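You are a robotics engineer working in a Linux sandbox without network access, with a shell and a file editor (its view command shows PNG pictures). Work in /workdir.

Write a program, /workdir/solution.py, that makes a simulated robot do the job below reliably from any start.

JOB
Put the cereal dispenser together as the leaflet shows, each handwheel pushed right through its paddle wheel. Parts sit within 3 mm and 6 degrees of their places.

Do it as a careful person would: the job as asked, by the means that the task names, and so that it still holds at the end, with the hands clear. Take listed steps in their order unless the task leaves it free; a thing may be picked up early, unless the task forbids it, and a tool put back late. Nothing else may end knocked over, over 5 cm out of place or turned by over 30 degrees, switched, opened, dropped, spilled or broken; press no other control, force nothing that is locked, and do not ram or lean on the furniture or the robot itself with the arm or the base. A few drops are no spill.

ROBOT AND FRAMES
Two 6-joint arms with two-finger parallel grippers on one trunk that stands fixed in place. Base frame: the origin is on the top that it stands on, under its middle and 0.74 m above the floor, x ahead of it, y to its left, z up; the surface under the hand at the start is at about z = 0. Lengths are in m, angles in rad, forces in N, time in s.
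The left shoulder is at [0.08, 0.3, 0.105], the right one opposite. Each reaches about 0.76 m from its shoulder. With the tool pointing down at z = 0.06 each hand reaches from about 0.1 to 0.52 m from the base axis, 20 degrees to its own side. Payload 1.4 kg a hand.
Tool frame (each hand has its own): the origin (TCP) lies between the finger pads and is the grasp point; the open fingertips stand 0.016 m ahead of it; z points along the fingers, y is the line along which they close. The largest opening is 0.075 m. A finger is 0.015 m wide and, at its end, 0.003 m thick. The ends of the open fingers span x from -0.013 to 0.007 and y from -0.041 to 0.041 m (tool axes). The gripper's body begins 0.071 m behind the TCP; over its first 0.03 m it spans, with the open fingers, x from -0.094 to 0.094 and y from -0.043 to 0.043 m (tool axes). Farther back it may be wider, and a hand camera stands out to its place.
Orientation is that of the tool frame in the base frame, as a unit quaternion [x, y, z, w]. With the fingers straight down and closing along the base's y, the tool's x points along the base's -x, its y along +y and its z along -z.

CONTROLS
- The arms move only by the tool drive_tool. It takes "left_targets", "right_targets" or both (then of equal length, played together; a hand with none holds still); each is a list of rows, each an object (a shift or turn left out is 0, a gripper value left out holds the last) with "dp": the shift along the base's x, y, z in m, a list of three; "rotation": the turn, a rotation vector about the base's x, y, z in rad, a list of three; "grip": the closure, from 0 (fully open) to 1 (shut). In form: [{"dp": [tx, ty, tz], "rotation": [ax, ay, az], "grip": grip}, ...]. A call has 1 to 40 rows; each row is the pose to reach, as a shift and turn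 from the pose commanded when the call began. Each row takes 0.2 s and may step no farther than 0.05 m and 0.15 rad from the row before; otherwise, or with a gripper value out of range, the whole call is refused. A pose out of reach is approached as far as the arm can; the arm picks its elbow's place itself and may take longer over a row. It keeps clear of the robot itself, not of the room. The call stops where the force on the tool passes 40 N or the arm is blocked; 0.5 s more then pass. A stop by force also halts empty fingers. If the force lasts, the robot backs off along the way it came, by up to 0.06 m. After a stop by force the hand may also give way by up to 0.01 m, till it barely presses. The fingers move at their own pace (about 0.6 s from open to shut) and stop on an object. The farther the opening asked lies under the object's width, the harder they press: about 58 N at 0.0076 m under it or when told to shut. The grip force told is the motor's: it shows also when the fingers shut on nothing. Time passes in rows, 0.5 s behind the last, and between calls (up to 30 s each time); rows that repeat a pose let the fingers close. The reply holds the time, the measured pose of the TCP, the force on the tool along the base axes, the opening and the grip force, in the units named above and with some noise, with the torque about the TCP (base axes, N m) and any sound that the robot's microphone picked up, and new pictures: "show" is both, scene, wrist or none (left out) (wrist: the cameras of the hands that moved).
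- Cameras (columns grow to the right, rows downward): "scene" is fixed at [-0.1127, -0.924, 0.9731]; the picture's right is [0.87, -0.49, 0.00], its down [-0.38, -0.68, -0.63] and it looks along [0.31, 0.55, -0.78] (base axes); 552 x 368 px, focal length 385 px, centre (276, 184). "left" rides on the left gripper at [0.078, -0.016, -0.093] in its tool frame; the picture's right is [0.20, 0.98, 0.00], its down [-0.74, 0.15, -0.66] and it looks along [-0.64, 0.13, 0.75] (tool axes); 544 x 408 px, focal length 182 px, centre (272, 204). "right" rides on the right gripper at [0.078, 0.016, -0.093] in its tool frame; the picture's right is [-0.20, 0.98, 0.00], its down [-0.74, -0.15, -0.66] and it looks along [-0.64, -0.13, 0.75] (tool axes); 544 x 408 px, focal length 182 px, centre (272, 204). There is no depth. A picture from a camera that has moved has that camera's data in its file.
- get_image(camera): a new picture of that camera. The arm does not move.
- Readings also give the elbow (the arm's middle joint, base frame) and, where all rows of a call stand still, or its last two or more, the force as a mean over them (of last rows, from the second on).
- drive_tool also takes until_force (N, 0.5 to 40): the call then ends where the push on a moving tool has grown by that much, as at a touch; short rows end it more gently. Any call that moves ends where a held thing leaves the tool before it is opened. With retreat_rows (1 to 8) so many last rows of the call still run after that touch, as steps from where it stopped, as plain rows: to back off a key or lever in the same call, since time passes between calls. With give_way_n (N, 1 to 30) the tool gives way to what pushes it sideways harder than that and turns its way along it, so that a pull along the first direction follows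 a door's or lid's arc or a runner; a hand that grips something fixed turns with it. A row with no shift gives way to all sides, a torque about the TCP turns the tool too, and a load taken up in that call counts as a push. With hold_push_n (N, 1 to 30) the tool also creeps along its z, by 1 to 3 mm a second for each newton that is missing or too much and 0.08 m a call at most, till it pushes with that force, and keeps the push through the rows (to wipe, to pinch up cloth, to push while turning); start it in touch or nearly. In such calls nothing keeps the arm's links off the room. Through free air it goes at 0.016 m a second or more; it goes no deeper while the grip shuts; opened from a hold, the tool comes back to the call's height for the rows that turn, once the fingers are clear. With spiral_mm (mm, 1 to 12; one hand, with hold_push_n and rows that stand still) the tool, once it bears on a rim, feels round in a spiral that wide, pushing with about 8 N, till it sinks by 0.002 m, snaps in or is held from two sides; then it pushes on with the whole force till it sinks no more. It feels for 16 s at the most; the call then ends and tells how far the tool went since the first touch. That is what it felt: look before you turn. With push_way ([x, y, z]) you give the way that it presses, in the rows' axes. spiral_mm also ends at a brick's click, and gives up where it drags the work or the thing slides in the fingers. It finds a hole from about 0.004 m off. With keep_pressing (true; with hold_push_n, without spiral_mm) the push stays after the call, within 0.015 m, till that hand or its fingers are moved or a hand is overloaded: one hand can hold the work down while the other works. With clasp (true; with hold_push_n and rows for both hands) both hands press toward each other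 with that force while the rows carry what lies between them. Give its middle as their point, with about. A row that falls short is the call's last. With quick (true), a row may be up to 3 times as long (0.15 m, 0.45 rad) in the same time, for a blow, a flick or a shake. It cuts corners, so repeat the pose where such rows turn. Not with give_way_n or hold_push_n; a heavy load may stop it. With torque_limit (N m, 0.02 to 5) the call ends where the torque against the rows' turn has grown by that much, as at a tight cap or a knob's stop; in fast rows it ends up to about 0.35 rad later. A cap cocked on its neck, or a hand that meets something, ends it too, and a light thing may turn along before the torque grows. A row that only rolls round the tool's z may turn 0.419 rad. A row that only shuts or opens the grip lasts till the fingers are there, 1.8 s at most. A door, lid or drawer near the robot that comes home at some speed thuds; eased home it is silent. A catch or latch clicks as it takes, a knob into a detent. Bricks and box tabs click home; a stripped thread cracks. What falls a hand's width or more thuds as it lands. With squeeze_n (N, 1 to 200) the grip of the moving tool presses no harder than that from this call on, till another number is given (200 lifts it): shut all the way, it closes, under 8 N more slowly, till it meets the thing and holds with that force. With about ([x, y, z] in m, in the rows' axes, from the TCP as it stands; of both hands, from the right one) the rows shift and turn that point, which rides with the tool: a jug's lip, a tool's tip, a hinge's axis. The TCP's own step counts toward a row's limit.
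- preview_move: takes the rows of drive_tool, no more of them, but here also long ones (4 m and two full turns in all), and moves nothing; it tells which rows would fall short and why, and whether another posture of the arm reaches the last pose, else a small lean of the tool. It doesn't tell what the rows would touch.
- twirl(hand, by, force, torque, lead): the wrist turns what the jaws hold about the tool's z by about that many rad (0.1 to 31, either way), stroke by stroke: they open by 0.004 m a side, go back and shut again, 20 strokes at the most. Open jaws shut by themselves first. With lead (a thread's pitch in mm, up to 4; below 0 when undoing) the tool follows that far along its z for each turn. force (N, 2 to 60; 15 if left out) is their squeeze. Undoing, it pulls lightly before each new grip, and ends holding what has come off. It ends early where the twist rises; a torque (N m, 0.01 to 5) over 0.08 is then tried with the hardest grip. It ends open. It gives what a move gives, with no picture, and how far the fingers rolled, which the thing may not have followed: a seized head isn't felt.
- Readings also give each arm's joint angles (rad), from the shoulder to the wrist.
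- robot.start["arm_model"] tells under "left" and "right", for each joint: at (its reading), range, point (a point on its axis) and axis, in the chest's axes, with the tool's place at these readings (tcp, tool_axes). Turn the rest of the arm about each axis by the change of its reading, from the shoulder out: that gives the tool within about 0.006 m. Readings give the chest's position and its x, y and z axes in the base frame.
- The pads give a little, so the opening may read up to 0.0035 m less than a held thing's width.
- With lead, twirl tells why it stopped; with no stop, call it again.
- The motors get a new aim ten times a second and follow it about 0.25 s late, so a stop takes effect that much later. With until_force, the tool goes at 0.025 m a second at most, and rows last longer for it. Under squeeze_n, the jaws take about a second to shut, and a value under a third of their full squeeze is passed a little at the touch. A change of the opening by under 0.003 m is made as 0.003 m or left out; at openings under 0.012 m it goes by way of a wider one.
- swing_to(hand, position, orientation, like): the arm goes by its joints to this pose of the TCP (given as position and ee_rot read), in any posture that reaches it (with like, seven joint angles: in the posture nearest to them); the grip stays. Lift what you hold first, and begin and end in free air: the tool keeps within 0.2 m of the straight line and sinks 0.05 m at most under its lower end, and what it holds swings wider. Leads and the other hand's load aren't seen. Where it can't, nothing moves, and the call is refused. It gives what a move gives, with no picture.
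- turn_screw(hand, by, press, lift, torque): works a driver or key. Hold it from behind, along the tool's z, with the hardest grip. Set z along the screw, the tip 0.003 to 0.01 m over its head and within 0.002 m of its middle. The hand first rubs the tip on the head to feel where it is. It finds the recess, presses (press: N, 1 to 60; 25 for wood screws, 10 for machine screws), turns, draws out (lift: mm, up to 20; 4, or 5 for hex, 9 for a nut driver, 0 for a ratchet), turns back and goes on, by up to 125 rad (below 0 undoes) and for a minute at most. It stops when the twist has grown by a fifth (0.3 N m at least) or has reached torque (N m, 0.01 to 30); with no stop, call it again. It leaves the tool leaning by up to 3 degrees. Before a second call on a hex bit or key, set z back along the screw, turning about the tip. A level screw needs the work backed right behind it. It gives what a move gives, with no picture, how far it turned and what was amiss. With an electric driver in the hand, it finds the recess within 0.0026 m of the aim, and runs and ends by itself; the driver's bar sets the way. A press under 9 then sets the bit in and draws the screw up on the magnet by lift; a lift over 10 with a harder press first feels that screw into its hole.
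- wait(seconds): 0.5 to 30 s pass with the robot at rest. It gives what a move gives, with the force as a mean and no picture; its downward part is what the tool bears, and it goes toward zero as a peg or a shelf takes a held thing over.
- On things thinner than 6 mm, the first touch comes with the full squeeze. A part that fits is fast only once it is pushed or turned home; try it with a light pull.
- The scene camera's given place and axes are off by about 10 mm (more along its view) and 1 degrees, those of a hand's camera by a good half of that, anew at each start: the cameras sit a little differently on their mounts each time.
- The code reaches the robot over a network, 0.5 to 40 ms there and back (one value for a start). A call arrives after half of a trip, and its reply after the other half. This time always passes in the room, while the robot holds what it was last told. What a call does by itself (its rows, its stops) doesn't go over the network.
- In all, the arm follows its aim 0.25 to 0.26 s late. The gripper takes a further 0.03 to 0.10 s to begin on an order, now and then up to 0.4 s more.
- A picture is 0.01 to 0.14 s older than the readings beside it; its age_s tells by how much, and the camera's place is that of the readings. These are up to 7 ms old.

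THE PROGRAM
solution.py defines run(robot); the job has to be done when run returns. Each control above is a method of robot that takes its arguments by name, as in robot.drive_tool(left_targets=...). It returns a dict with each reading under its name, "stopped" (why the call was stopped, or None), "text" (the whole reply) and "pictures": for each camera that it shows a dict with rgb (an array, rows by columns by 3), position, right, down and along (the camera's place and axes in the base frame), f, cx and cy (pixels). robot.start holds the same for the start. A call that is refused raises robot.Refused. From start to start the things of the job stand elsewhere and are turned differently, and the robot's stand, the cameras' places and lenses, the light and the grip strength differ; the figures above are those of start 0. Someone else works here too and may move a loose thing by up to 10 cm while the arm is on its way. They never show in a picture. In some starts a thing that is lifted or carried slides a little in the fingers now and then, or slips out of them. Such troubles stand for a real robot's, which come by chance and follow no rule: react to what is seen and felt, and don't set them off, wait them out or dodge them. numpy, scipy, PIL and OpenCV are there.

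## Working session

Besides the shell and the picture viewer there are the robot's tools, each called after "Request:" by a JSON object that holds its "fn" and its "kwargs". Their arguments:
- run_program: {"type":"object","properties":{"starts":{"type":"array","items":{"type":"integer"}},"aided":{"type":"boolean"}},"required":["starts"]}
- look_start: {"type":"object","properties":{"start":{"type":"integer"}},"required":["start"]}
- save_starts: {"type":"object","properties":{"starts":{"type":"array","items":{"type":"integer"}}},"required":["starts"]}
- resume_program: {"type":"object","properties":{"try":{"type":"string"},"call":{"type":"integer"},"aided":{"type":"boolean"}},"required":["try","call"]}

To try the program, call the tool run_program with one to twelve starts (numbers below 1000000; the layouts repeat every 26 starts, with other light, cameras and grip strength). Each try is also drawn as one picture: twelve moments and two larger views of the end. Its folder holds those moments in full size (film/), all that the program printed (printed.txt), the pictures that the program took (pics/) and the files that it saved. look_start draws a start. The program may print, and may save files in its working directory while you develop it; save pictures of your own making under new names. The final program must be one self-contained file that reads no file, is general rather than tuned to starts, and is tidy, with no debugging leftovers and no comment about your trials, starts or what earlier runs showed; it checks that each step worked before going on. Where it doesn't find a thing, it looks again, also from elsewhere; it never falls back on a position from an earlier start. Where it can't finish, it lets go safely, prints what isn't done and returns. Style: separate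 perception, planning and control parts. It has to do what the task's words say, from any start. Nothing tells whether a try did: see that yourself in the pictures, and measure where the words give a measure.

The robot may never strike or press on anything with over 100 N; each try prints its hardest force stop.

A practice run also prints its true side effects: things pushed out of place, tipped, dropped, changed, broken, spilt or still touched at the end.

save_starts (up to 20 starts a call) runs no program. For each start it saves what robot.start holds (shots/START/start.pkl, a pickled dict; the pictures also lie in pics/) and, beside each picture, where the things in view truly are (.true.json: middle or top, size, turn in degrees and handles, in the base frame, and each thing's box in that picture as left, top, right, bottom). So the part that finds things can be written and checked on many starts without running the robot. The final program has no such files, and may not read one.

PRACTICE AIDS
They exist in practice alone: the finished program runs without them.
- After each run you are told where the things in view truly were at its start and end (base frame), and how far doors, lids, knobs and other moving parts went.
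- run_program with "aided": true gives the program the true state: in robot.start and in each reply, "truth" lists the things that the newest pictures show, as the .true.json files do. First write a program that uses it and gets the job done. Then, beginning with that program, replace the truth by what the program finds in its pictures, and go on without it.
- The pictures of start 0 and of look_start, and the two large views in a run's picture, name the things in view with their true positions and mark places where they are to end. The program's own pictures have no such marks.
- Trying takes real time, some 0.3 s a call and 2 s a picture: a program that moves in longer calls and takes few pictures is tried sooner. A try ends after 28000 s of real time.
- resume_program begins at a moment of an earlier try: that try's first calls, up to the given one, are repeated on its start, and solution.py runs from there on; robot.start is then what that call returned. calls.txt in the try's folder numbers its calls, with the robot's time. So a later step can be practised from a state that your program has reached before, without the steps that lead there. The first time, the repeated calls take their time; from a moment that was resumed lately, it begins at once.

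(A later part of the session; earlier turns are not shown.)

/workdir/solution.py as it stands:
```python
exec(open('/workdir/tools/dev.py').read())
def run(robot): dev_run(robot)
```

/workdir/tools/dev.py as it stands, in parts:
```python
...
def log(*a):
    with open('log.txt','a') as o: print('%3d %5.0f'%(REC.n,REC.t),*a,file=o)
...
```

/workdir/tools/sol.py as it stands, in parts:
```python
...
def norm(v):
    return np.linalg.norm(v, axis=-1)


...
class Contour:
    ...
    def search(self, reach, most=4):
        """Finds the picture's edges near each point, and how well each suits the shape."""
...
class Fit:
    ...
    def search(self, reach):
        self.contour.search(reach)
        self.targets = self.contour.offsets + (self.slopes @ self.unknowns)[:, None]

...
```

Request:
{"fn": "run_program", "kwargs": {"starts": [474,475,476,477,478,479,480,481,482,483,484,485], "aided": true}}

```text
start 474: the program ran to its end; ended at 1303 s after 609 calls; force stops 0; side effects: none; picture: runs/103_start474/film.png
truly, at the start (base frame, m): dispenser stand middle [0.269, -0.302, 0.065], turned -99.0 degrees; crumb tray middle [0.278, -0.786, 0.01], turned -23.0 degrees; dispenser bridge middle [0.252, 0.188, 0.006], turned -10.0 degrees; dispenser chute middle [0.155, -0.1, 0.033], turned -77.0 degrees; paddle wheel middle [0.147, -0.007, 0.019], turned -87.0 degrees; orange handwheel middle [0.217, 0.062, 0.017], turned -90.0 degrees; cereal hopper middle [0.321, -0.075, 0.065], turned -87.0 degrees; orange hopper lid middle [0.349, 0.054, 0.016], turned -95.0 degrees; dispenser chute middle [0.147, -0.534, 0.033], turned -90.0 degrees; paddle wheel middle [0.117, -0.611, 0.019], turned -75.0 degrees; green handwheel middle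 [0.217, -0.662, 0.017], turned -90.0 degrees; cereal hopper middle [0.426, -0.489, 0.065], turned -85.0 degrees; green hopper lid middle [0.352, -0.635, 0.016], turned -80.0 degrees; dispenser leaflet middle [0.602, -0.021, 0.133], turned -89.0 degrees; card deck middle [0.585, 0.62, 0.01], turned -83.0 degrees
truly, at the end (base frame, m): dispenser stand middle [0.31, -0.243, 0.065], turned -97.0 degrees; crumb tray middle [0.309, -0.243, 0.026], turned 83.0 degrees; dispenser bridge middle [0.311, -0.244, 0.116], turned 83.0 degrees; dispenser chute middle [0.318, -0.184, 0.139], turned -98.0 degrees; paddle wheel middle [0.318, -0.184, 0.157], turned -99.0 degrees; orange handwheel middle [0.308, -0.182, 0.157], turned -104.0 degrees; cereal hopper middle [0.318, -0.184, 0.231], turned -99.0 degrees; orange hopper lid middle [0.319, -0.185, 0.305], turned -99.0 degrees; dispenser chute middle [0.304, -0.303, 0.139], turned -98.0 degrees; paddle wheel middle [0.303, -0.303, 0.157], turned 82.0 degrees; green handwheel middle [0.293, -0.301, 0.157], turned -98.0 degrees; cereal hopper middle [0.304, -0.304, 0.231], turned -98.0 degrees; green hopper lid middle [0.305, -0.305, 0.305], turned -8.0 degrees
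The dispenser is put together.

start 475: the program ran to its end; ended at 2094 s after 921 calls; force stops 0; side effects: none; picture: runs/103_start475/film.png
truly, at the start (base frame, m): dispenser stand middle [0.191, -0.196, 0.065], turned -91.0 degrees; crumb tray middle [0.187, -0.698, 0.01], turned 2.0 degrees; dispenser bridge middle [0.268, 0.281, 0.006], turned 11.0 degrees; dispenser chute middle [0.189, 0.002, 0.033], turned -92.0 degrees; paddle wheel middle [0.219, 0.085, 0.019], turned -77.0 degrees; orange handwheel middle [0.217, 0.162, 0.017], turned -90.0 degrees; cereal hopper middle [0.387, -0.031, 0.065], turned -76.0 degrees; orange hopper lid middle [0.345, 0.121, 0.016], turned -116.0 degrees; dispenser chute middle [0.222, -0.387, 0.033], turned -87.0 degrees; paddle wheel middle [0.332, -0.417, 0.019], turned -79.0 degrees; green handwheel middle [0.217, -0.562, 0.017], turned -90.0 degrees; cereal hopper middle [0.325, -0.318, 0.065], turned -94.0 degrees; green hopper lid middle [0.442, -0.537, 0.016], turned -83.0 degrees; dispenser leaflet middle [0.582, 0.134, 0.133], turned -94.0 degrees
truly, at the end (base frame, m): dispenser stand middle [0.314, -0.174, 0.065], turned -74.0 degrees; crumb tray middle [0.314, -0.174, 0.026], turned 106.0 degrees; dispenser bridge middle [0.315, -0.174, 0.116], turned -74.0 degrees; dispenser chute middle [0.299, -0.116, 0.139], turned 108.0 degrees; paddle wheel middle [0.299, -0.116, 0.157], turned -72.0 degrees; orange handwheel middle [0.288, -0.12, 0.157], turned 113.0 degrees; cereal hopper middle [0.298, -0.116, 0.231], turned -72.0 degrees; orange hopper lid middle [0.298, -0.117, 0.305], turned -72.0 degrees; dispenser chute middle [0.332, -0.231, 0.139], turned -73.0 degrees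; paddle wheel middle [0.332, -0.231, 0.157], turned -73.0 degrees; green handwheel middle [0.321, -0.235, 0.157], turned -73.0 degrees; cereal hopper middle [0.332, -0.231, 0.231], turned -73.0 degrees; green hopper lid middle [0.331, -0.231, 0.305], turned -73.0 degrees
The dispenser is put together.

start 476: the program ran to its end; ended at 1110 s after 525 calls; force stops 0; side effects: none; picture: runs/103_start476/film.png
truly, at the start (base frame, m): dispenser stand middle [0.225, -0.204, 0.065], turned -80.0 degrees; crumb tray middle [0.18, -0.703, 0.01], turned 20.0 degrees; dispenser bridge middle [0.275, 0.309, 0.006], turned 0.0 degrees; dispenser chute middle [0.155, 0.004, 0.033], turned -85.0 degrees; paddle wheel middle [0.215, 0.094, 0.019], turned -67.0 degrees; orange handwheel middle [0.217, 0.162, 0.017], turned -90.0 degrees; cereal hopper middle [0.327, 0.021, 0.065], turned -87.0 degrees; orange hopper lid middle [0.391, 0.161, 0.016], turned -86.0 degrees; dispenser chute middle [0.25, -0.412, 0.033], turned -81.0 degrees; paddle wheel middle [0.15, -0.454, 0.019], turned -109.0 degrees; green handwheel middle [0.217, -0.562, 0.017], turned -90.0 degrees; cereal hopper middle [0.442, -0.292, 0.065], turned -96.0 degrees; green hopper lid middle [0.379, -0.55, 0.016], turned -71.0 degrees; dispenser leaflet middle [0.589, 0.156, 0.133], turned -96.0 degrees
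truly, at the end (base frame, m): dispenser stand middle [0.295, -0.203, 0.065], turned -79.0 degrees; crumb tray middle [0.294, -0.204, 0.026], turned -79.0 degrees; dispenser bridge middle [0.296, -0.203, 0.116], turned 101.0 degrees; dispenser chute middle [0.284, -0.144, 0.139], turned 100.0 degrees; paddle wheel middle [0.284, -0.144, 0.157], turned -79.0 degrees; orange handwheel middle [0.273, -0.146, 0.157], turned -84.0 degrees; cereal hopper middle [0.284, -0.145, 0.231], turned -80.0 degrees; orange hopper lid middle [0.285, -0.145, 0.305], turned -80.0 degrees; dispenser chute middle [0.307, -0.263, 0.139], turned -79.0 degrees; green handwheel middle [0.297, -0.265, 0.157], turned -79.0 degrees; cereal hopper middle [0.308, -0.263, 0.231], turned -169.0 degrees; green hopper lid middle [0.308, -0.262, 0.305], turned 11.0 degrees
The dispenser is put together.

start 477: the program ran to its end; ended at 1135 s after 506 calls; force stops 0; side effects: none; picture: runs/103_start477/film.png
truly, at the start (base frame, m): dispenser stand middle [0.276, -0.305, 0.065], turned -83.0 degrees; crumb tray middle [0.268, -0.764, 0.01], turned -4.0 degrees; dispenser bridge middle [0.261, 0.179, 0.006], turned -10.0 degrees; dispenser chute middle [0.126, -0.081, 0.033], turned -122.0 degrees; orange handwheel middle [0.217, 0.062, 0.017], turned -90.0 degrees; cereal hopper middle [0.338, -0.093, 0.065], turned -89.0 degrees; orange hopper lid middle [0.342, 0.032, 0.016], turned -90.0 degrees; dispenser chute middle [0.123, -0.519, 0.033], turned -70.0 degrees; paddle wheel middle [0.129, -0.612, 0.019], turned -95.0 degrees; green handwheel middle [0.217, -0.662, 0.017], turned -90.0 degrees; cereal hopper middle [0.325, -0.515, 0.065], turned -90.0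 degrees; green hopper lid middle [0.326, -0.645, 0.016], turned -88.0 degrees; dispenser leaflet middle [0.601, 0.101, 0.133], turned -91.0 degrees; card deck middle [0.585, 0.62, 0.01], turned -83.0 degrees
truly, at the end (base frame, m): dispenser stand middle [0.394, -0.348, 0.065], turned -82.0 degrees; crumb tray middle [0.394, -0.348, 0.026], turned -82.0 degrees; dispenser bridge middle [0.394, -0.349, 0.116], turned -82.0 degrees; dispenser chute middle [0.386, -0.29, 0.139], turned 98.0 degrees; paddle wheel middle [0.386, -0.29, 0.157], turned -82.0 degrees; orange handwheel middle [0.375, -0.291, 0.157], turned -87.0 degrees; cereal hopper middle [0.386, -0.29, 0.231], turned -82.0 degrees; orange hopper lid middle [0.387, -0.291, 0.305], turned -82.0 degrees; dispenser chute middle [0.402, -0.408, 0.139], turned 98.0 degrees; paddle wheel middle [0.403, -0.408, 0.157], turned -82.0 degrees; green handwheel middle [0.392, -0.41, 0.157], turned -82.0 degrees; cereal hopper middle [0.403, -0.408, 0.231], turned -83.0 degrees; green hopper lid middle [0.403, -0.408, 0.305], turned -83.0 degrees
The dispenser is put together.

start 478: the program ran to its end; ended at 1108 s after 516 calls; force stops 0; side effects: none; picture: runs/103_start478/film.png
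truly, at the start (base frame, m): dispenser stand middle [0.281, -0.296, 0.065], turned -99.0 degrees; crumb tray middle [0.199, -0.778, 0.01], turned 1.0 degrees; dispenser bridge middle [0.236, 0.173, 0.006], turned -8.0 degrees; dispenser chute middle [0.205, -0.094, 0.033], turned -95.0 degrees; paddle wheel middle [0.174, -0.014, 0.019], turned -92.0 degrees; orange handwheel middle [0.217, 0.062, 0.017], turned -90.0 degrees; cereal hopper middle [0.332, -0.08, 0.065], turned -87.0 degrees; orange hopper lid middle [0.347, 0.04, 0.016], turned -86.0 degrees; dispenser chute middle [0.112, -0.474, 0.033], turned -74.0 degrees; paddle wheel middle [0.156, -0.579, 0.019], turned -93.0 degrees; green handwheel middle [0.217, -0.662, 0.017], turned -90.0 degrees; cereal hopper middle [0.347, -0.515, 0.065], turned -90.0 degrees; green hopper lid middle [0.361, -0.64, 0.016], turned -96.0 degrees; dispenser leaflet middle [0.586, 0.094, 0.133], turned -93.0 degrees; card deck middle [0.585, 0.62, 0.01], turned -83.0 degrees
truly, at the end (base frame, m): dispenser stand middle [0.3, -0.299, 0.065], turned -92.0 degrees; crumb tray middle [0.299, -0.3, 0.026], turned 88.0 degrees; dispenser bridge middle [0.301, -0.299, 0.116], turned -92.0 degrees; dispenser chute middle [0.303, -0.239, 0.139], turned -93.0 degrees; orange handwheel middle [0.292, -0.238, 0.157], turned -99.0 degrees; cereal hopper middle [0.303, -0.239, 0.231], turned 177.0 degrees; orange hopper lid middle [0.303, -0.24, 0.305], turned -93.0 degrees; dispenser chute middle [0.299, -0.359, 0.139], turned 89.0 degrees; green handwheel middle [0.288, -0.359, 0.157], turned -92.0 degrees; cereal hopper middle [0.299, -0.359, 0.231], turned -90.0 degrees; green hopper lid middle [0.299, -0.358, 0.305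], turned -90.0 degrees
The dispenser is put together.

start 479: the program ran to its end; ended at 1052 s after 494 calls; force stops 0; side effects: none; picture: runs/103_start479/film.png
truly, at the start (base frame, m): dispenser stand middle [0.212, -0.204, 0.065], turned -95.0 degrees; crumb tray middle [0.162, -0.656, 0.01], turned -2.0 degrees; dispenser bridge middle [0.286, 0.292, 0.006], turned -21.0 degrees; dispenser chute middle [0.166, -0.004, 0.033], turned -111.0 degrees; orange handwheel middle [0.217, 0.162, 0.017], turned -90.0 degrees; cereal hopper middle [0.414, -0.05, 0.065], turned -89.0 degrees; orange hopper lid middle [0.381, 0.12, 0.016], turned -116.0 degrees; dispenser chute middle [0.123, -0.422, 0.033], turned -109.0 degrees; paddle wheel middle [0.219, -0.49, 0.019], turned -93.0 degrees; green handwheel middle [0.217, -0.562, 0.017], turned -90.0 degrees; cereal hopper middle [0.437, -0.297, 0.065], turned -84.0 degrees; green hopper lid middle [0.342, -0.445, 0.016], turned -57.0 degrees; dispenser leaflet middle [0.588, 0.128, 0.133], turned -89.0 degrees
truly, at the end (base frame, m): dispenser stand middle [0.281, -0.192, 0.065], turned -92.0 degrees; crumb tray middle [0.28, -0.192, 0.026], turned 88.0 degrees; dispenser bridge middle [0.281, -0.192, 0.116], turned 88.0 degrees; dispenser chute middle [0.283, -0.132, 0.139], turned -92.0 degrees; paddle wheel middle [0.282, -0.132, 0.157], turned -92.0 degrees; orange handwheel middle [0.272, -0.131, 0.157], turned -97.0 degrees; cereal hopper middle [0.283, -0.132, 0.231], turned 177.0 degrees; orange hopper lid middle [0.284, -0.131, 0.305], turned -93.0 degrees; dispenser chute middle [0.279, -0.251, 0.139], turned -90.0 degrees; green handwheel middle [0.269, -0.251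, 0.157], turned -92.0 degrees; cereal hopper middle [0.28, -0.251, 0.231], turned -90.0 degrees; green hopper lid middle [0.281, -0.251, 0.305], turned 0.0 degrees
The dispenser is put together.

start 480: the program ran to its end; ended at 1005 s after 471 calls; force stops 0; side effects: none; picture: runs/103_start480/film.png
truly, at the start (base frame, m): dispenser stand middle [0.275, -0.195, 0.065], turned -81.0 degrees; crumb tray middle [0.16, -0.705, 0.01], turned -32.0 degrees; dispenser bridge middle [0.297, 0.307, 0.006], turned 11.0 degrees; dispenser chute middle [0.2, 0.01, 0.033], turned -92.0 degrees; paddle wheel middle [0.102, 0.061, 0.019], turned -82.0 degrees; orange handwheel middle [0.217, 0.162, 0.017], turned -90.0 degrees; cereal hopper middle [0.325, 0.015, 0.065], turned -90.0 degrees; orange hopper lid middle [0.348, 0.152, 0.016], turned -108.0 degrees; dispenser chute middle [0.138, -0.383, 0.033], turned -76.0 degrees; paddle wheel middle [0.161, -0.467, 0.019], turned -95.0 degrees; green handwheel middle [0.217, -0.562, 0.017], turned -90.0 degrees; cereal hopper middle [0.325, -0.418, 0.065], turned -95.0 degrees; green hopper lid middle [0.361, -0.536, 0.016], turned -94.0 degrees; dispenser leaflet middle [0.599, 0.146, 0.133], turned -87.0 degrees
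truly, at the end (base frame, m): dispenser stand middle [0.313, -0.196, 0.065], turned -76.0 degrees; crumb tray middle [0.313, -0.197, 0.026], turned 104.0 degrees; dispenser bridge middle [0.313, -0.196, 0.116], turned 105.0 degrees; dispenser chute middle [0.298, -0.138, 0.139], turned -74.0 degrees; paddle wheel middle [0.298, -0.137, 0.157], turned 106.0 degrees; orange handwheel middle [0.288, -0.14, 0.157], turned -79.0 degrees; cereal hopper middle [0.298, -0.137, 0.231], turned -73.0 degrees; orange hopper lid middle [0.299, -0.137, 0.305], turned -73.0 degrees; dispenser chute middle [0.329, -0.254, 0.139], turned -74.0 degrees; paddle wheel middle [0.328, -0.253, 0.157], turned -73.0 degrees; green handwheel middle [0.318, -0.257, 0.157], turned -73.0 degrees; cereal hopper middle [0.329, -0.254, 0.231], turned -73.0 degrees; green hopper lid middle [0.329, -0.254, 0.305], turned -73.0 degrees
The dispenser is put together.

start 481: the program ran to its end; ended at 1116 s after 511 calls; force stops 0; side effects: none; picture: runs/103_start481/film.png
truly, at the start (base frame, m): dispenser stand middle [0.272, -0.201, 0.065], turned -77.0 degrees; crumb tray middle [0.195, -0.693, 0.01], turned 15.0 degrees; dispenser bridge middle [0.312, 0.284, 0.006], turned 0.0 degrees; dispenser chute middle [0.192, -0.001, 0.033], turned -91.0 degrees; paddle wheel middle [0.114, 0.021, 0.019], turned -63.0 degrees; orange handwheel middle [0.217, 0.162, 0.017], turned -90.0 degrees; orange hopper lid middle [0.337, 0.154, 0.016], turned -98.0 degrees; dispenser chute middle [0.167, -0.409, 0.033], turned -102.0 degrees; paddle wheel middle [0.192, -0.501, 0.019], turned -101.0 degrees; green handwheel middle [0.217, -0.562, 0.017], turned -90.0 degrees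; cereal hopper middle [0.334, -0.431, 0.065], turned -90.0 degrees; green hopper lid middle [0.406, -0.557, 0.016], turned -110.0 degrees; dispenser leaflet middle [0.599, 0.208, 0.133], turned -87.0 degrees
truly, at the end (base frame, m): dispenser stand middle [0.319, -0.203, 0.065], turned -80.0 degrees; crumb tray middle [0.319, -0.204, 0.026], turned 100.0 degrees; dispenser bridge middle [0.32, -0.203, 0.116], turned 100.0 degrees; dispenser chute middle [0.309, -0.144, 0.139], turned -78.0 degrees; paddle wheel middle [0.31, -0.143, 0.157], turned -78.0 degrees; orange handwheel middle [0.299, -0.145, 0.157], turned 107.0 degrees; cereal hopper middle [0.31, -0.144, 0.231], turned -78.0 degrees; orange hopper lid middle [0.31, -0.143, 0.305], turned -78.0 degrees; dispenser chute middle [0.331, -0.262, 0.139], turned -80.0 degrees; paddle wheel middle [0.33, -0.263, 0.157], turned -80.0 degrees; green handwheel middle [0.32, -0.265, 0.157], turned -79.0 degrees; cereal hopper middle [0.331, -0.262, 0.231], turned -80.0 degrees; green hopper lid middle [0.332, -0.261, 0.305], turned -80.0 degrees
The dispenser is put together.

start 482: the program ran to its end; ended at 1041 s after 498 calls; force stops 0; side effects: none; picture: runs/103_start482/film.png
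truly, at the start (base frame, m): dispenser stand middle [0.256, -0.302, 0.065], turned -97.0 degrees; crumb tray middle [0.29, -0.78, 0.01], turned 13.0 degrees; dispenser bridge middle [0.293, 0.2, 0.006], turned 19.0 degrees; dispenser chute middle [0.153, -0.095, 0.033], turned -83.0 degrees; paddle wheel middle [0.22, 0.0, 0.019], turned -86.0 degrees; orange handwheel middle [0.217, 0.062, 0.017], turned -90.0 degrees; cereal hopper middle [0.401, -0.102, 0.065], turned -86.0 degrees; orange hopper lid middle [0.333, 0.043, 0.016], turned -77.0 degrees; dispenser chute middle [0.115, -0.431, 0.033], turned -91.0 degrees; paddle wheel middle [0.258, -0.496, 0.019], turned -82.0 degrees; green handwheel middle [0.217, -0.662, 0.017], turned -90.0 degrees; cereal hopper middle [0.435, -0.452, 0.065], turned -126.0 degrees; green hopper lid middle [0.366, -0.614, 0.016], turned -70.0 degrees; dispenser leaflet middle [0.591, 0.09, 0.133], turned -85.0 degrees; card deck middle [0.585, 0.62, 0.01], turned -83.0 degrees
truly, at the end (base frame, m): dispenser stand middle [0.3, -0.245, 0.065], turned -98.0 degrees; crumb tray middle [0.299, -0.245, 0.026], turned -98.0 degrees; dispenser bridge middle [0.301, -0.244, 0.116], turned 82.0 degrees; dispenser chute middle [0.309, -0.185, 0.139], turned -97.0 degrees; paddle wheel middle [0.309, -0.185, 0.157], turned -98.0 degrees; orange handwheel middle [0.297, -0.184, 0.157], turned -103.0 degrees; cereal hopper middle [0.309, -0.185, 0.231], turned -98.0 degrees; orange hopper lid middle [0.309, -0.186, 0.305], turned -98.0 degrees; dispenser chute middle [0.292, -0.304, 0.139], turned -97.0 degrees; paddle wheel middle [0.292, -0.305, 0.157], turned -98.0 degrees; green handwheel middle [0.282, -0.303, 0.157], turned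 -98.0 degrees; cereal hopper middle [0.293, -0.304, 0.231], turned -97.0 degrees; green hopper lid middle [0.293, -0.304, 0.305], turned -8.0 degrees
The dispenser is put together.

start 483: the program ran to its end; ended at 1128 s after 515 calls; force stops 0; side effects: none; picture: runs/103_start483/film.png
truly, at the start (base frame, m): dispenser stand middle [0.241, -0.302, 0.065], turned -87.0 degrees; crumb tray middle [0.219, -0.791, 0.01], turned 17.0 degrees; dispenser bridge middle [0.255, 0.199, 0.006], turned 3.0 degrees; dispenser chute middle [0.144, -0.09, 0.033], turned -100.0 degrees; paddle wheel middle [0.252, -0.041, 0.019], turned -105.0 degrees; orange handwheel middle [0.217, 0.062, 0.017], turned -90.0 degrees; cereal hopper middle [0.426, -0.166, 0.065], turned -89.0 degrees; orange hopper lid middle [0.386, -0.01, 0.016], turned -123.0 degrees; dispenser chute middle [0.289, -0.491, 0.033], turned -93.0 degrees; paddle wheel middle [0.111, -0.585, 0.019], turned -107.0 degrees; green handwheel middle [0.217, -0.662, 0.017], turned -90.0 degrees; cereal hopper middle [0.413, -0.464, 0.065], turned -117.0 degrees; green hopper lid middle [0.411, -0.632, 0.016], turned -83.0 degrees; dispenser leaflet middle [0.604, 0.043, 0.133], turned -88.0 degrees; card deck middle [0.585, 0.62, 0.01], turned -83.0 degrees
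truly, at the end (base frame, m): dispenser stand middle [0.285, -0.286, 0.065], turned -92.0 degrees; crumb tray middle [0.284, -0.286, 0.026], turned 88.0 degrees; dispenser bridge middle [0.285, -0.286, 0.116], turned 88.0 degrees; dispenser chute middle [0.287, -0.225, 0.139], turned -92.0 degrees; paddle wheel middle [0.287, -0.225, 0.157], turned -92.0 degrees; orange handwheel middle [0.276, -0.225, 0.157], turned 94.0 degrees; cereal hopper middle [0.287, -0.226, 0.231], turned 177.0 degrees; orange hopper lid middle [0.288, -0.226, 0.305], turned -93.0 degrees; dispenser chute middle [0.283, -0.346, 0.139], turned -92.0 degrees; green handwheel middle [0.272, -0.346, 0.157], turned -92.0 degrees; cereal hopper middle [0.283, -0.347, 0.231], turned -91.0 degrees; green hopper lid middle [0.283, -0.347, 0.305], turned -1.0 degrees
The dispenser is put together.

start 484: the program ran to its end; ended at 1135 s after 534 calls; force stops 0; side effects: none; picture: runs/103_start484/film.png
truly, at the start (base frame, m): dispenser stand middle [0.225, -0.295, 0.065], turned -86.0 degrees; crumb tray middle [0.225, -0.808, 0.01], turned 8.0 degrees; dispenser bridge middle [0.238, 0.2, 0.006], turned 3.0 degrees; dispenser chute middle [0.272, -0.103, 0.033], turned -92.0 degrees; paddle wheel middle [0.197, -0.038, 0.019], turned -80.0 degrees; orange handwheel middle [0.217, 0.062, 0.017], turned -90.0 degrees; cereal hopper middle [0.4, -0.1, 0.065], turned -113.0 degrees; orange hopper lid middle [0.371, 0.04, 0.016], turned -77.0 degrees; dispenser chute middle [0.141, -0.502, 0.033], turned -70.0 degrees; paddle wheel middle [0.234, -0.588, 0.019], turned -90.0 degrees; green handwheel middle [0.217, -0.662, 0.017], turned -90.0 degrees; cereal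 hopper middle [0.387, -0.436, 0.065], turned -87.0 degrees; green hopper lid middle [0.352, -0.657, 0.016], turned -81.0 degrees; dispenser leaflet middle [0.593, 0.032, 0.133], turned -92.0 degrees; card deck middle [0.585, 0.62, 0.01], turned -83.0 degrees
truly, at the end (base frame, m): dispenser stand middle [0.297, -0.296, 0.065], turned -87.0 degrees; crumb tray middle [0.296, -0.297, 0.026], turned 93.0 degrees; dispenser bridge middle [0.297, -0.295, 0.116], turned -87.0 degrees; dispenser chute middle [0.293, -0.235, 0.139], turned -88.0 degrees; paddle wheel middle [0.293, -0.236, 0.157], turned -88.0 degrees; orange handwheel middle [0.282, -0.236, 0.157], turned -89.0 degrees; cereal hopper middle [0.293, -0.235, 0.231], turned -178.0 degrees; orange hopper lid middle [0.294, -0.235, 0.305], turned -89.0 degrees; dispenser chute middle [0.3, -0.355, 0.139], turned -87.0 degrees; paddle wheel middle [0.3, -0.355, 0.157], turned -86.0 degrees; green handwheel middle [0.29, -0.355, 0.157], turned -86.0 degrees; cereal hopper middle [0.301, -0.355, 0.231], turned -87.0 degrees; green hopper lid middle [0.301, -0.355, 0.305], turned 3.0 degrees
The dispenser is put together.

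start 485: the program ran to its end; ended at 1049 s after 484 calls; force stops 0; side effects: none; picture: runs/103_start485/film.png
truly, at the start (base frame, m): dispenser stand middle [0.241, -0.305, 0.065], turned -94.0 degrees; crumb tray middle [0.187, -0.758, 0.01], turned -3.0 degrees; dispenser bridge middle [0.313, 0.204, 0.006], turned 2.0 degrees; dispenser chute middle [0.144, -0.101, 0.033], turned -69.0 degrees; paddle wheel middle [0.225, -0.007, 0.019], turned -90.0 degrees; orange handwheel middle [0.217, 0.062, 0.017], turned -90.0 degrees; cereal hopper middle [0.352, -0.071, 0.065], turned -88.0 degrees; orange hopper lid middle [0.343, 0.048, 0.016], turned -86.0 degrees; dispenser chute middle [0.113, -0.444, 0.033], turned -111.0 degrees; paddle wheel middle [0.185, -0.576, 0.019], turned -91.0 degrees; green handwheel middle [0.217, -0.662, 0.017], turned -90.0 degrees; cereal hopper middle [0.393, -0.513, 0.065], turned -63.0 degrees; green hopper lid middle [0.384, -0.661, 0.016], turned -102.0 degrees; dispenser leaflet middle [0.585, 0.127, 0.133], turned -87.0 degrees; card deck middle [0.585, 0.62, 0.01], turned -83.0 degrees
truly, at the end (base frame, m): dispenser stand middle [0.321, -0.277, 0.065], turned -89.0 degrees; crumb tray middle [0.32, -0.278, 0.026], turned -89.0 degrees; dispenser bridge middle [0.321, -0.277, 0.116], turned 91.0 degrees; dispenser chute middle [0.321, -0.217, 0.139], turned -88.0 degrees; paddle wheel middle [0.32, -0.217, 0.157], turned -88.0 degrees; orange handwheel middle [0.31, -0.217, 0.157], turned -94.0 degrees; cereal hopper middle [0.321, -0.217, 0.231], turned -178.0 degrees; orange hopper lid middle [0.321, -0.217, 0.305], turned -88.0 degrees; dispenser chute middle [0.322, -0.337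, 0.139], turned -89.0 degrees; paddle wheel middle [0.321, -0.337, 0.157], turned -89.0 degrees; green handwheel middle [0.311, -0.337, 0.157], turned -89.0 degrees; cereal hopper middle [0.322, -0.337, 0.231], turned 0.0 degrees; green hopper lid middle [0.322, -0.336, 0.305], turned -90.0 degrees
The dispenser is put together.
```

```bash
cd /workdir; tools/sm 103 | cut -c1-190; python3 tools/ins.py 103 103 hopper 2 4 | tail -8
```

```text
== 103_start474 609  1303 
 ho>R 
  !34 the hopper does not come down on the table
  ho>R st>R trR br>L brR chR chR pw>R pwR pwR ohL gh>R ghR hoR 
  !449 the hopper does not go in
  hoR hoR olR glR FIN
  END tr1.0 br1.4 ch0.9 ch1.4 pawh0.9 pawh0.6 orha0.9 grha0.6 ho0.9 ho2.0 orli2.3 grli3.3
The dispenser is put together.
== 103_start475 921  2093 
 ho>R st>R ho>R st>R oh>L trR ho>R gh>R br>L brR chR 
  !285 the right arm stopped in row 7 (right hand): the held thing left the tool; the commanded pose is now
  !296 the chute has moved
  !313 it does not show how the chute sits in the fingers x2
  ch>R ch>L 
  !339 the chute is not where it was x2
  !356 the chute has moved x2
  !362 the chute is not where it was
  !370 the chute has moved
  !375 the chute is not where it was
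  !382 the chute has moved
  !391 the chute cannot be put there as it is held
  ch>L chL chR pwR 
  !478 the right hand has met something x2
  pw>R pwR 
  !527 the paddle wheel does not sit right
  !538 the chute is not in its place
  pw>R chR 
  !571 the right arm stopped in row 6 (right hand): the held thing left the tool; the commanded pose is now
  ch>R chL pwR pwR ohL ghR hoR hoR olR glR FIN
  END tr0.0 br1.0 ch1.6 ch1.6 pawh1.6 pawh1.6 orha0.9 grha0.6 ho0.6 ho1.6 orli0.9 grli0.8
The dispenser is put together.
== 103_start476 525  1109 
 st>R trR ch>R br>L brR chR chR pwR pwR ohL ghR hoR hoR olR glR FIN
  END tr1.4 br1.0 ch0.5 ch1.2 pawh0.5 pawh1.2 orha0.5 grha1.2 ho1.0 ho1.9 orli1.8 grli1.6
The dispenser is put together.
== 103_start477 506  1134 
 ho>R st>R trR brR chR chR pwR pwR ohL ghR hoR hoR olR glR FIN
  END tr0.0 br1.0 ch1.5 ch0.6 pawh1.5 pawh0.9 orha1.1 grha1.2 ho1.5 ho0.9 orli2.8 grli0.9
The dispenser is put together.
== 103_start478 516  1107 
 st>R trR brR chR chR pw>R pwR pwR ohL ghR hoR hoR olR glR FIN
  END tr1.4/2.08 br1.0 ch0.9 ch1.1 pawh120.0 pawh1.1 orha0.7 grha0.5 ho0.9 ho1.1 orli1.3 grli1.5
The dispenser is put together.
== 103_start479 494  1052 
 st>R trR br>L brR chR chR pwR pwR ohL ghR hoR ho>R hoR olR glR FIN
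  END tr1.0 br0.0 ch0.1 ch1.0 pawh1.1 pawh1.0 orha1.1 grha0.7 ho0.1 ho1.5 orli1.4 grli2.3
The dispenser is put together.
== 103_start480 471  1005 
 st>R trR br>L 
  !93 the bridge is not where it was
  br>L brR chR chR pwR pwR ohL ghR hoR hoR olR glR FIN
  END tr1.0 br0.0 ch0.5 ch1.5 pawh0.9 pawh1.4 orha0.6 grha0.5 ho0.9 ho1.5 orli0.9 grli1.5
The dispenser is put together.
== 103_start481 511  1116 
 st>R trR br>L brR chR chR pw>R pwR pwR ohL ghR hoR hoR olR glR FIN
  END tr1.0 br1.0 ch0.4 ch1.6 pawh1.7 pawh1.1 orha0.8 grha1.3 ho1.4 ho1.6 orli1.7 grli2.8
The dispenser is put together.
== 103_start482 498  1040 
 ho>R st>R trR brR chR chR pwR pw>R pwR ohL ghR hoR hoR olR glR FIN
  END tr1.0 br1.4 ch0.9 ch0.6 pawh0.9 pawh0.6 orha1.3 grha0.4 ho0.9 ho1.4/0.91 orli0.8 grli1.4
The dispenser is put together.
== 103_start483 515  1128 
 st>R trR br>L brR chR chR pwR 
  !194 the paddle wheel has moved
  pwR pwR ohL ghR hoR ho>R hoR olR glR 
  !452 the right arm stopped in row 6 (right hand): the held thing left the tool; the commanded pose is now
  glR FIN
  END tr1.0 br0.0 ch1.0 ch0.1 pawh1.0 pawh121.0 orha1.1 grha0.8 ho0.1 ho1.0 orli0.9 grli1.0
The dispenser is put together.
== 103_start484 534  1135 
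 ho>R st>R trR br>L brR chR chR pw>R pwR pwR ohL ghR hoR hoR 
  !397 the hopper is not where it was
  hoR olR glR FIN
  END tr1.4 br1.0 ch1.4 ch0.9 pawh0.9 pawh0.9 orha1.7 grha1.4 ho1.4 ho1.3 orli1.1 grli1.3
The dispenser is put together.
== 103_start485 484  1048 
 st>R trR br>L brR chR chR pwR pwR ohL ghR hoR hoR olR glR FIN
  END tr1.4 br0.0 ch1.0 ch0.0 pawh0.0 pawh1.0 orha0.3 grha0.8 ho1.0 ho0.0 orli1.0 grli1.0
The dispenser is put together.
26 moves; attempts [ 1 22  2  0  1] sweeps mean 2.38 [6 5 7 0 5 1 1 0 0 0 0 0 1] stops 0
lean 0.50 n 2 stuck at first 0.00 sweeps 2.50 att 1.50 | first offs stuck [nan nan] [nan nan] | all stuck [nan nan] [nan nan] 0
lean 0.65 n 23 stuck at first 0.04 sweeps 2.48 att 1.17 | first offs stuck [1.5 0.8] [0. 0.] | all stuck [2.1 0.6] [2.6 3.1] 4/workdir/tools/ins.py:38: RuntimeWarning: Mean of empty slice.
  print('lean %.2f n %d stuck at first %.2f sweeps %.2f att %.2f | first offs stuck'%(lo,len(S),stuck.mean(),np.mean([r['sw'] for r in S]),np.mean([r['att'] for r in S])),F[stuck].mean(0),F[stuck].std(0),'| all stuck',O.mean(0),O.std(0),len(O))
numpy/_core/_methods.py:136: RuntimeWarning: invalid value encountered in divide
  ret = um.true_divide(
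numpy/_core/_methods.py:222: RuntimeWarning: Degrees of freedom <= 0 for slice
  ret = _var(a, axis=axis, dtype=dtype, out=out, ddof=ddof,
numpy/_core/_methods.py:180: RuntimeWarning: invalid value encountered in divide
  arrmean = um.true_divide(arrmean, div, out=arrmean,
numpy/_core/_methods.py:211: RuntimeWarning: invalid value encountered in divide
  ret = um.true_divide(
```

```bash
cd /workdir; python3 - <<'E'
import glob,re,numpy as np,collections
D=collections.defaultdict(list)
for d in sorted(glob.glob('runs/*_start*')):
    if int(d[5:8])<80: continue
    try: L=open(d+'/log.txt').read()
    except: continue
    if 'STOPPING' in L: continue
    E=re.findall(r'END (\w+) \[([^\]]*)\]',L)
    if len(E)<12: continue
    for k,(n,v) in enumerate(E):
        v=[float(x) for x in v.split()]
        if np.linalg.norm(v)<20: D[(k,n)].append(v+[int(d[5:8]),int(re.search(r'start(\d+)',d).group(1))])
for k,v in D.items():
    v=np.array(v); r=np.linalg.norm(v[:,:3],axis=1)
    print(k,len(v),v[:,:3].mean(0).round(2),v[:,:3].std(0).round(2),'>2.5: %d >3: %d'%((r>2.5).sum(),(r>3).sum()),[(int(a[4]),a[:2].tolist()) for a in v[r>3]])
E
sed -n '/def end_report\|END/p' tools/dev.py | head; grep -v "travel err\|grip " runs/103_start474/log.txt | tail -62 | cut -c1-170
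```

```text
(0, 'tr') 98 [ 0.6  -0.91  0.  ] [0.53 0.36 0.  ] >2.5: 0 >3: 0 []
(1, 'br') 98 [-0.11  0.45  0.  ] [0.65 0.52 0.  ] >2.5: 0 >3: 0 []
(2, 'ch') 98 [-0.11  0.35  0.  ] [0.78 0.71 0.  ] >2.5: 0 >3: 0 []
(3, 'ch') 98 [-0.12  0.47  0.  ] [0.75 0.67 0.  ] >2.5: 0 >3: 0 []
(4, 'pawh') 94 [-0.15  0.32  0.  ] [0.92 0.76 0.  ] >2.5: 2 >3: 0 []
(5, 'pawh') 97 [-0.08  0.15  0.  ] [0.87 0.88 0.  ] >2.5: 2 >3: 0 []
(6, 'orha') 98 [-0.15 -0.22  0.  ] [0.88 0.75 0.  ] >2.5: 1 >3: 1 [(404, [2.3, -2.0])]
(7, 'grha') 98 [ 0.01 -0.16  0.  ] [0.84 0.68 0.  ] >2.5: 0 >3: 0 []
(8, 'ho') 98 [-0.09  0.55  0.  ] [0.84 0.72 0.  ] >2.5: 1 >3: 0 []
(9, 'ho') 98 [-0.08  0.61  0.  ] [0.8  0.74 0.  ] >2.5: 1 >3: 0 []
(10, 'orli') 98 [-0.07  0.79  0.  ] [0.98 0.8  0.  ] >2.5: 5 >3: 2 [(372, [-1.1, 2.9]), (396, [-1.8, 2.5])]
(11, 'grli') 98 [-0.2  0.8  0. ] [0.94 1.05 0.  ] >2.5: 8 >3: 2 [(401, [-1.1, 3.1]), (474, [2.1, 2.6])]
                want=carry(s.pose(at()),s.part.kind.middle); log('END',short(s.part),((r[0]-want)/MM).round(1),'yaw',(r[1]['yaw']-r[2]['yaw']+45)%90-45,'tilt',r[1]['tilt'],'bel %.2f'%(s.fault() if s.taken() else 9))
577  1213    misfit@3 0.7 0.4 [ 0.5  0.4  0.3 -0.1 -0.  -0.1]
578  1213  look right  !pawh 0.00/0 grli 0.47/244
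578  1213    misfit@3 0.9 0.1 [ 0.1 -0.6 -0.1 -0.6  0.  -0.3]
579  1216   glide err [-0.1 -0.5  3.4] [ 0.  -0.6 -0. ] F [-0.5, 1.6, -0.4]
579  1216    misfit@0 0.5 1.2 [0.4 0.3 0.9 0.6 0.1 0. ]
580  1216  look right  !pawh 0.00/0 grli 0.43/241
580  1216    misfit@0 0.9 0.6 [ 0.9 -0.   0.2  1.  -0.1 -0. ]
580  1216    misfit@0 0.9 0.6 [ 0.9 -0.   0.2  1.  -0.1 -0. ]
581  1218   glide err [ 0.9 -1.2  0.8] [-0.1 -0.4 -0.1] F [-0.9, 0.9, -4.0]
581  1218    misfit@0 1.0 0.1 [ 0.7 -0.6 -0.1  0.4 -0.  -0.1]
584  1222   glide err [3.1 0.  3.2] [-0.1 -1.3  0.2] F [0.2, 1.2, -1.0]
585  1222  look right  grli 0.55/294
585  1222    misfit@0 1.6 -0.1 [ 0.8 -1.  -0.3  0.4 -0.  -0.3]
585  1222   verify grli True 0.27
585  1222    misfit@0 1.6 -0.1 [ 0.8 -1.  -0.3  0.4 -0.  -0.3]
587  1226  look right  !pawh 0.00/0 grli 0.50/234
587  1226    misfit@0 0.9 -0.4 [ 0.5 -0.6 -0.6  0.4  0.1 -0.1]
587  1226   DONE green lid [ 0.5 -0.6 -0.6  0.4  0.1 -0.1] T [ 62.1   2.6 305. ] yaw 89 tilt 0 z [0.289, 0.321] bel [-0. -1. -1.] st [0.31, -0.243]
587  1226 CHECKPOINT 
587  1226 PUSH green handwheel right [ 40. -43. 132.  67. 117. -61.]
590  1236  look right  !pawh 0.00/0 grha 0.64/56
590  1236    misfit@0 0.8 1.1 [-0.8 -1.1 -0.4  0.1  2.1 -0.3]
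590  1236   PUSHED green handwheel
591  1246 PUSH orange handwheel left [ 76.  11. 117. -24. 116. -19.]
594  1255  look left  orha 0.68/51 !pawh 0.00/0
594  1255    misfit@0 1.1 0.0 [-0.2 -0.  -0.8  0.4 -8.4  0.5]
594  1255   PUSHED orange handwheel
596  1262  look left  tr 0.55/57 br 0.49/141 ch 0.56/36 ho 0.60/98 orha 0.72/29 orli 0.54/79 ch 0.51/28 !pawh 0.00/0 ho 0.56/116 grha 0.69/29 grli 0.59/126
598  1268  look left  tr 0.45/38 !br 0.33/95 ch 0.38/38 !pawh 0.00/0 ho 0.54/19 orha 0.50/20 orli 0.56/98 !ch 0.00/0 !pawh 0.00/0 ho 0.61/134 !grha 0.53/10 grli 0.46/36
601  1284  look right  tr 0.68/111 br 0.60/211 ch 0.44/88 !pawh 0.00/0 ho 0.56/176 orha 0.65/49 orli 0.54/109 ch 0.48/81 !pawh 0.00/0 ho 0.52/219 !grha 0.39/9 !grli 0.00/
601  1284   verify orha True 0.31
601  1284   verify grha True 0.37
601  1284    misfit@0 2.1 0.0 [ 1.   0.9 -0.3  0.3 -0.4  0.6]
601  1284   verify orli True 0.29
601  1284    misfit@0 2.1 0.0 [ 1.   0.9 -0.3  0.3 -0.4  0.6]
603  1290  look right  orli 0.59/260 !pawh 0.00/0
603  1290    misfit@0 1.4 -0.4 [ 1.3  0.4 -0.6  0.2 -0.2  0.1]
603  1290    misfit@0 1.1 -0.3 [ 0.6 -0.7 -0.6  0.5 -0.  -0.1]
603  1290   verify grli True 0.27
603  1290    misfit@0 1.1 -0.3 [ 0.6 -0.7 -0.6  0.5 -0.  -0.1]
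605  1292  look right  !pawh 0.00/0 grli 0.52/249
605  1292    misfit@0 1.0 -0.3 [ 0.7 -0.5 -0.6  0.5 -0.  -0.1]
605  1292 FINISHED
608  1303  look left  !pawh 0.00/0
609  1303  look scene 
609  1303    misfit@0 1.0 -0.1 [ 0.5 -0.7 -0.3 -0.3 -0.1 -0.1]
609  1303 END tr [ 0.1 -1.  -0. ] yaw 0.0 tilt 0 bel 0.21
609  1303 END br [0.9 1.1 0. ] yaw 0.0 tilt 0 bel 0.24
609  1303 END ch [0.5 0.8 0. ] yaw -1.0 tilt 0 bel 0.18
609  1303 END ch [0.3 1.4 0. ] yaw -1.0 tilt 0 bel 0.06
609  1303 END pawh [ 0.5  0.8 -0. ] yaw -2.0 tilt 90 bel 0.24
609  1303 END pawh [ 0.4  0.4 -0. ] yaw -1.0 tilt 90 bel 0.26
609  1303 END orha [-0.3  0.8 -0. ] yaw -7.0 tilt 91 bel 0.32
609  1303 END grha [-0.4  0.4 -0. ] yaw -1.0 tilt 91 bel 0.37
609  1303    misfit@0 1.0 -0.5 [ 0.   0.4 -0.5 -0.1 -0.1 -1.1]
609  1303 END ho [0.5 0.8 0. ] yaw -2.0 tilt 0 bel 0.19
609  1303    misfit@0 2.2 -0.4 [ 0.2  1.9 -0.5 -0.1 -0.3 -0.5]
609  1303 END ho [1.3 1.5 0. ] yaw -1.0 tilt 0 bel 0.42
609  1303    misfit@0 1.4 -0.4 [ 1.2  0.3 -0.6  0.3 -0.1  0.2]
609  1303 END orli [ 1.3  1.9 -0. ] yaw -2.0 tilt 0 bel 0.31
609  1303    misfit@0 1.0 -0.3 [ 0.7 -0.5 -0.6  0.5 -0.  -0.1]
609  1303 END grli [ 2.1  2.6 -0. ] yaw -1.0 tilt 0 bel 0.26
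```

```bash
cd /workdir; grep -v "glide err\|misfit\|travel err\|circle\|CHECKP" runs/103_start475/log.txt | sed -n '/^27[0-9] /,/^40[0-9] /p' | cut -c1-200
```

```text
270   636  look right  br 0.50/506
272   640  look right  br 0.49/504
274   642   grip 49 -> 49.3
276   644  look right  br 0.53/516
276   644   verify br True 0.21
276   644   DONE bridge [-0.3 -0.5  0.2  0.   0.2  0.3] T [ -1.    0.3 116. ] yaw 0 tilt 0 z [0.11, 0.122] bel [ 1. -1.  0.] st [0.314, -0.174]
276   644 MOVE chute right 0.7 seat [ 68.   9. 107.  56. 108.  71.] [37. -4. 98. 66. 97. 21.] plan 0s
278   651  look right  ch 0.58/175
280   655  look right  ch 0.54/231 !pawh 0.31/129
282   662   grip 0 -> 57.1
284   664 LOST paddle wheel right [ 324. -428.   19.] T [238.5 -49.7  19. ] yaw -5 tilt 90 z [0.0, 0.038] bel [ 1. -0. -0.] st [0.314, -0.174]
284   664  look right  ch 0.46/202 !pawh 0.29/133
285   666   TEXT stopped in row 7 (right hand): the held thing left the tool; the commanded pose is now the measured one stopped in row 7 (right hand): the held thing left the tool; the commanded pose
285   666 TROUBLE the right arm stopped in row 7 (right hand): the held thing left the tool; the commanded pose is now the measured one T [-203.6  -71.6   56. ] yaw -18 tilt 0 z [0.023, 0.089] bel [  
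286   666  look right  !ch 0.04/205
287   666  look right  !ch 0.04/206
288   666 FOUND chute scene [112.  74.  33.] T [-303.4 -122.1   29. ] yaw 6 tilt 90 z [0.0, 0.058] bel [ 3. -9.  4.] st [0.314, -0.174]
288   666  look scene  +ch 0.55/39
291   679  look left 
294   688 FOUND paddle wheel right [ 325. -428.   19.] T [238.5 -49.7  19. ] yaw -5 tilt 90 z [0.0, 0.038] bel [1. 0. 0.] st [0.314, -0.174]
294   688  look right  +pawh 0.44/117
294   688 MOVE chute right 2.9 seat [ 78.  10. 109.  31.  78. -21.] [ 26.   0.  94.  77.  60. -76.] plan 1s
296   696  look right  +ch 0.40/159
296   696 TROUBLE the chute has moved T [-303.4 -122.1   29. ] yaw 6 tilt 90 z [0.0, 0.058] bel [-17.  -1.   0.] st [0.314, -0.174]
297   696  look scene 
297   696 MOVE chute right 3.9 seat [ 73.   0. 137.  -5.  68. -20.] [  7.   3. 107.  75.  50.  80.] plan 1s
299   702  look right  ch 0.40/255
301   708   grip 0 -> 57.5
303   711  look right  ch 0.38/191
305   716  look scene 
306   716  look right  st 0.46/422 !ch 0.27/190
307   716  look right  st 0.46/422 !ch 0.28/188
309   722  look right  st 0.45/125 !ch 0.26/186
313   733  look right  !ch 0.26/187
313   733 TROUBLE it does not show how the chute sits in the fingers T [-62.6   6.5 195. ] yaw -1 tilt 171 z [0.157, 0.234] bel [  3.  -4. -36.] st [0.314, -0.174]
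314   733  look right  !ch 0.26/187
315   733  look right  !ch 0.26/187
316   733  look scene  !ch 0.08/6
316   733 MOVE chute right 4.1 seat [11.  4. 92. 86. 58. 87.] [11.  3. 98. 82. 58. 88.] plan 0s
318   736  look right  st 0.45/113 !ch 0.27/186
321   743  look right  !ch 0.27/186
321   743 TROUBLE it does not show how the chute sits in the fingers T [-62.9   5.6 195. ] yaw -1 tilt 171 z [0.156, 0.233] bel [  4.  -3. -36.] st [0.314, -0.174]
322   743  look right  !ch 0.27/186
323   743  look right  !ch 0.28/185
324   743  look scene  !ch 0.10/7
324   743 MOVE chute right 3.8 [0.14 0.02] [11.  3. 93. 86. 58. 88.] [ 54.   7. 118.  50.  58. 102.] plan 1s
326   750  look scene  !ch 0.37/7
327   750  look right  !ch 0.25/165
329   755  look right  !ch 0.24/184
332   763   grip 71 -> 70.7
334   766  look right  ch 0.49/102
334   766   DONE chute  T [-220.6  -98.    33. ] yaw 22 tilt 180 z [0.0, 0.066] bel [ 2. -5. -9.] st [0.314, -0.174]
334   766 MOVE chute left 7.8 [0.32 0.26] [ 52.  12. 116.  53.  49. -92.] [-25.  21. 118.  66.  46.  54.] plan 3s
337   783  look left  ch 0.40/168
339   787  look left  !ch 0.26/247
339   787 TROUBLE the chute is not where it was T [-220.6  -98.    33. ] yaw 22 tilt 180 z [0.0, 0.066] bel [ 4. -8. -7.] st [0.314, -0.174]
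340   787  look scene 
343   803  look right 
343   803 MOVE chute left 8.4 [0.32 0.26] [ 53.  10. 117.  51.  50. -90.] [-25.  21. 118.  66.  46.  54.] plan 5s
346   820  look left  ch 0.39/170
348   825  look left  !ch 0.23/254
348   825 TROUBLE the chute is not where it was T [-220.6  -98.    33. ] yaw 22 tilt 180 z [0.0, 0.066] bel [ 3. -8. -7.] st [0.314, -0.174]
349   825  look scene 
352   841  look right 
352   841 MOVE chute right 8.6 [0.09 0.13] [67. 20. 98. 60. 89. 30.] [75. 33. 79. 67. 90. 97.] plan 5s
354   847  look right  ch 0.37/123
356   851  look right  +ch 0.40/208
356   851 TROUBLE the chute has moved T [-220.6  -98.    33. ] yaw 22 tilt 180 z [0.0, 0.066] bel [-1.  4.  1.] st [0.314, -0.174]
357   851  look scene 
357   851 MOVE chute right 5.8 [0.12 0.1 ] [ 81. -17. 147.   6. 113.  32.] [63. 30. 90. 60. 60. 85.] plan 2s
359   860  look right  +ch 0.40/377
359   860 TROUBLE the chute has moved T [-220.6  -98.    33. ] yaw 22 tilt 180 z [0.0, 0.066] bel [122.   2.  36.] st [0.314, -0.174]
360   860  look scene 
360   860 MOVE chute right 2.4 seat [ 52. -18. 125.  57.  77. -50.] [37. -4. 97. 67. 97. 22.] plan 0s
362   864  look right  !ch 0.02/307
362   864 TROUBLE the chute is not where it was T [-220.6  -98.    33. ] yaw 22 tilt 180 z [0.0, 0.066] bel [122.   2.  36.] st [0.314, -0.174]
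363   864  look scene  !ch 0.00/0
365   870  look right  !ho 0.27/240 +ch 0.44/162
367   877  look right 
367   877 MOVE chute left 1.6 seat [ 78. -14. 137.  18. 105.  19.] [ 57.  21.  76.  44.  78. -14.] plan 3s
370   887  look left  +ch 0.40/160
370   887 TROUBLE the chute has moved T [-220.6  -98.    33. ] yaw 22 tilt 180 z [0.0, 0.066] bel [ 7.  1. -4.] st [0.314, -0.174]
371   887  look scene 
371   887 MOVE chute left 5.9 [0.14 0.02] [ 80. -20. 154.  -2. 110.  17.] [ 46.  20. 112.  63.  53.  63.] plan 2s
373   891  look left  ch 0.39/189
375   895  look left  !ch 0.31/284
375   895 TROUBLE the chute is not where it was T [-220.6  -98.    33. ] yaw 22 tilt 180 z [0.0, 0.066] bel [ 6.  1. -5.] st [0.314, -0.174]
376   895  look scene 
379   910  look right 
379   910 MOVE chute left 6.7 [0.14 0.02] [ 80. -20. 154.  -2. 110.  18.] [ 46.  20. 112.  63.  53.  63.] plan 2s
382   923  look left  ch 0.40/170
382   923 TROUBLE the chute has moved T [-220.6  -98.    33. ] yaw 22 tilt 180 z [0.0, 0.066] bel [ 7.  1. -6.] st [0.314, -0.174]
383   923  look scene 
383   923 MOVE chute left 7.2 [0.22 0.23] [ 68.  19. 100.  59.  90.  15.] [ 25. -19. 138.  60.  90. -65.] plan 4s
385   933  look left  ch 0.45/197
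387   937  look left  ch 0.45/195
389   943   grip 0 -> 57.5
391   946  look left  ch 0.32/204
391   946 TROUBLE the chute cannot be put there as it is held T [-219.   -96.4   53. ] yaw 22 tilt 180 z [0.02, 0.087] bel [ 5.  1. -7.] st [0.314, -0.174]
392   946  look left  ch 0.31/218
393   946  look left  ch 0.31/217
394   946  look scene 
394   946 MOVE chute left 11.0 [0.07 0.11] [69. 17. 97. 63. 90. 15.] [  89.  -18.  137.   59.   91. -114.] plan 3s
396   953  look scene 
397   953  look left  ch 0.29/217 !pawh 0.30/48
399   960  look left  !ch 0.22/218
400   960  look left  !ch 0.22/219
```

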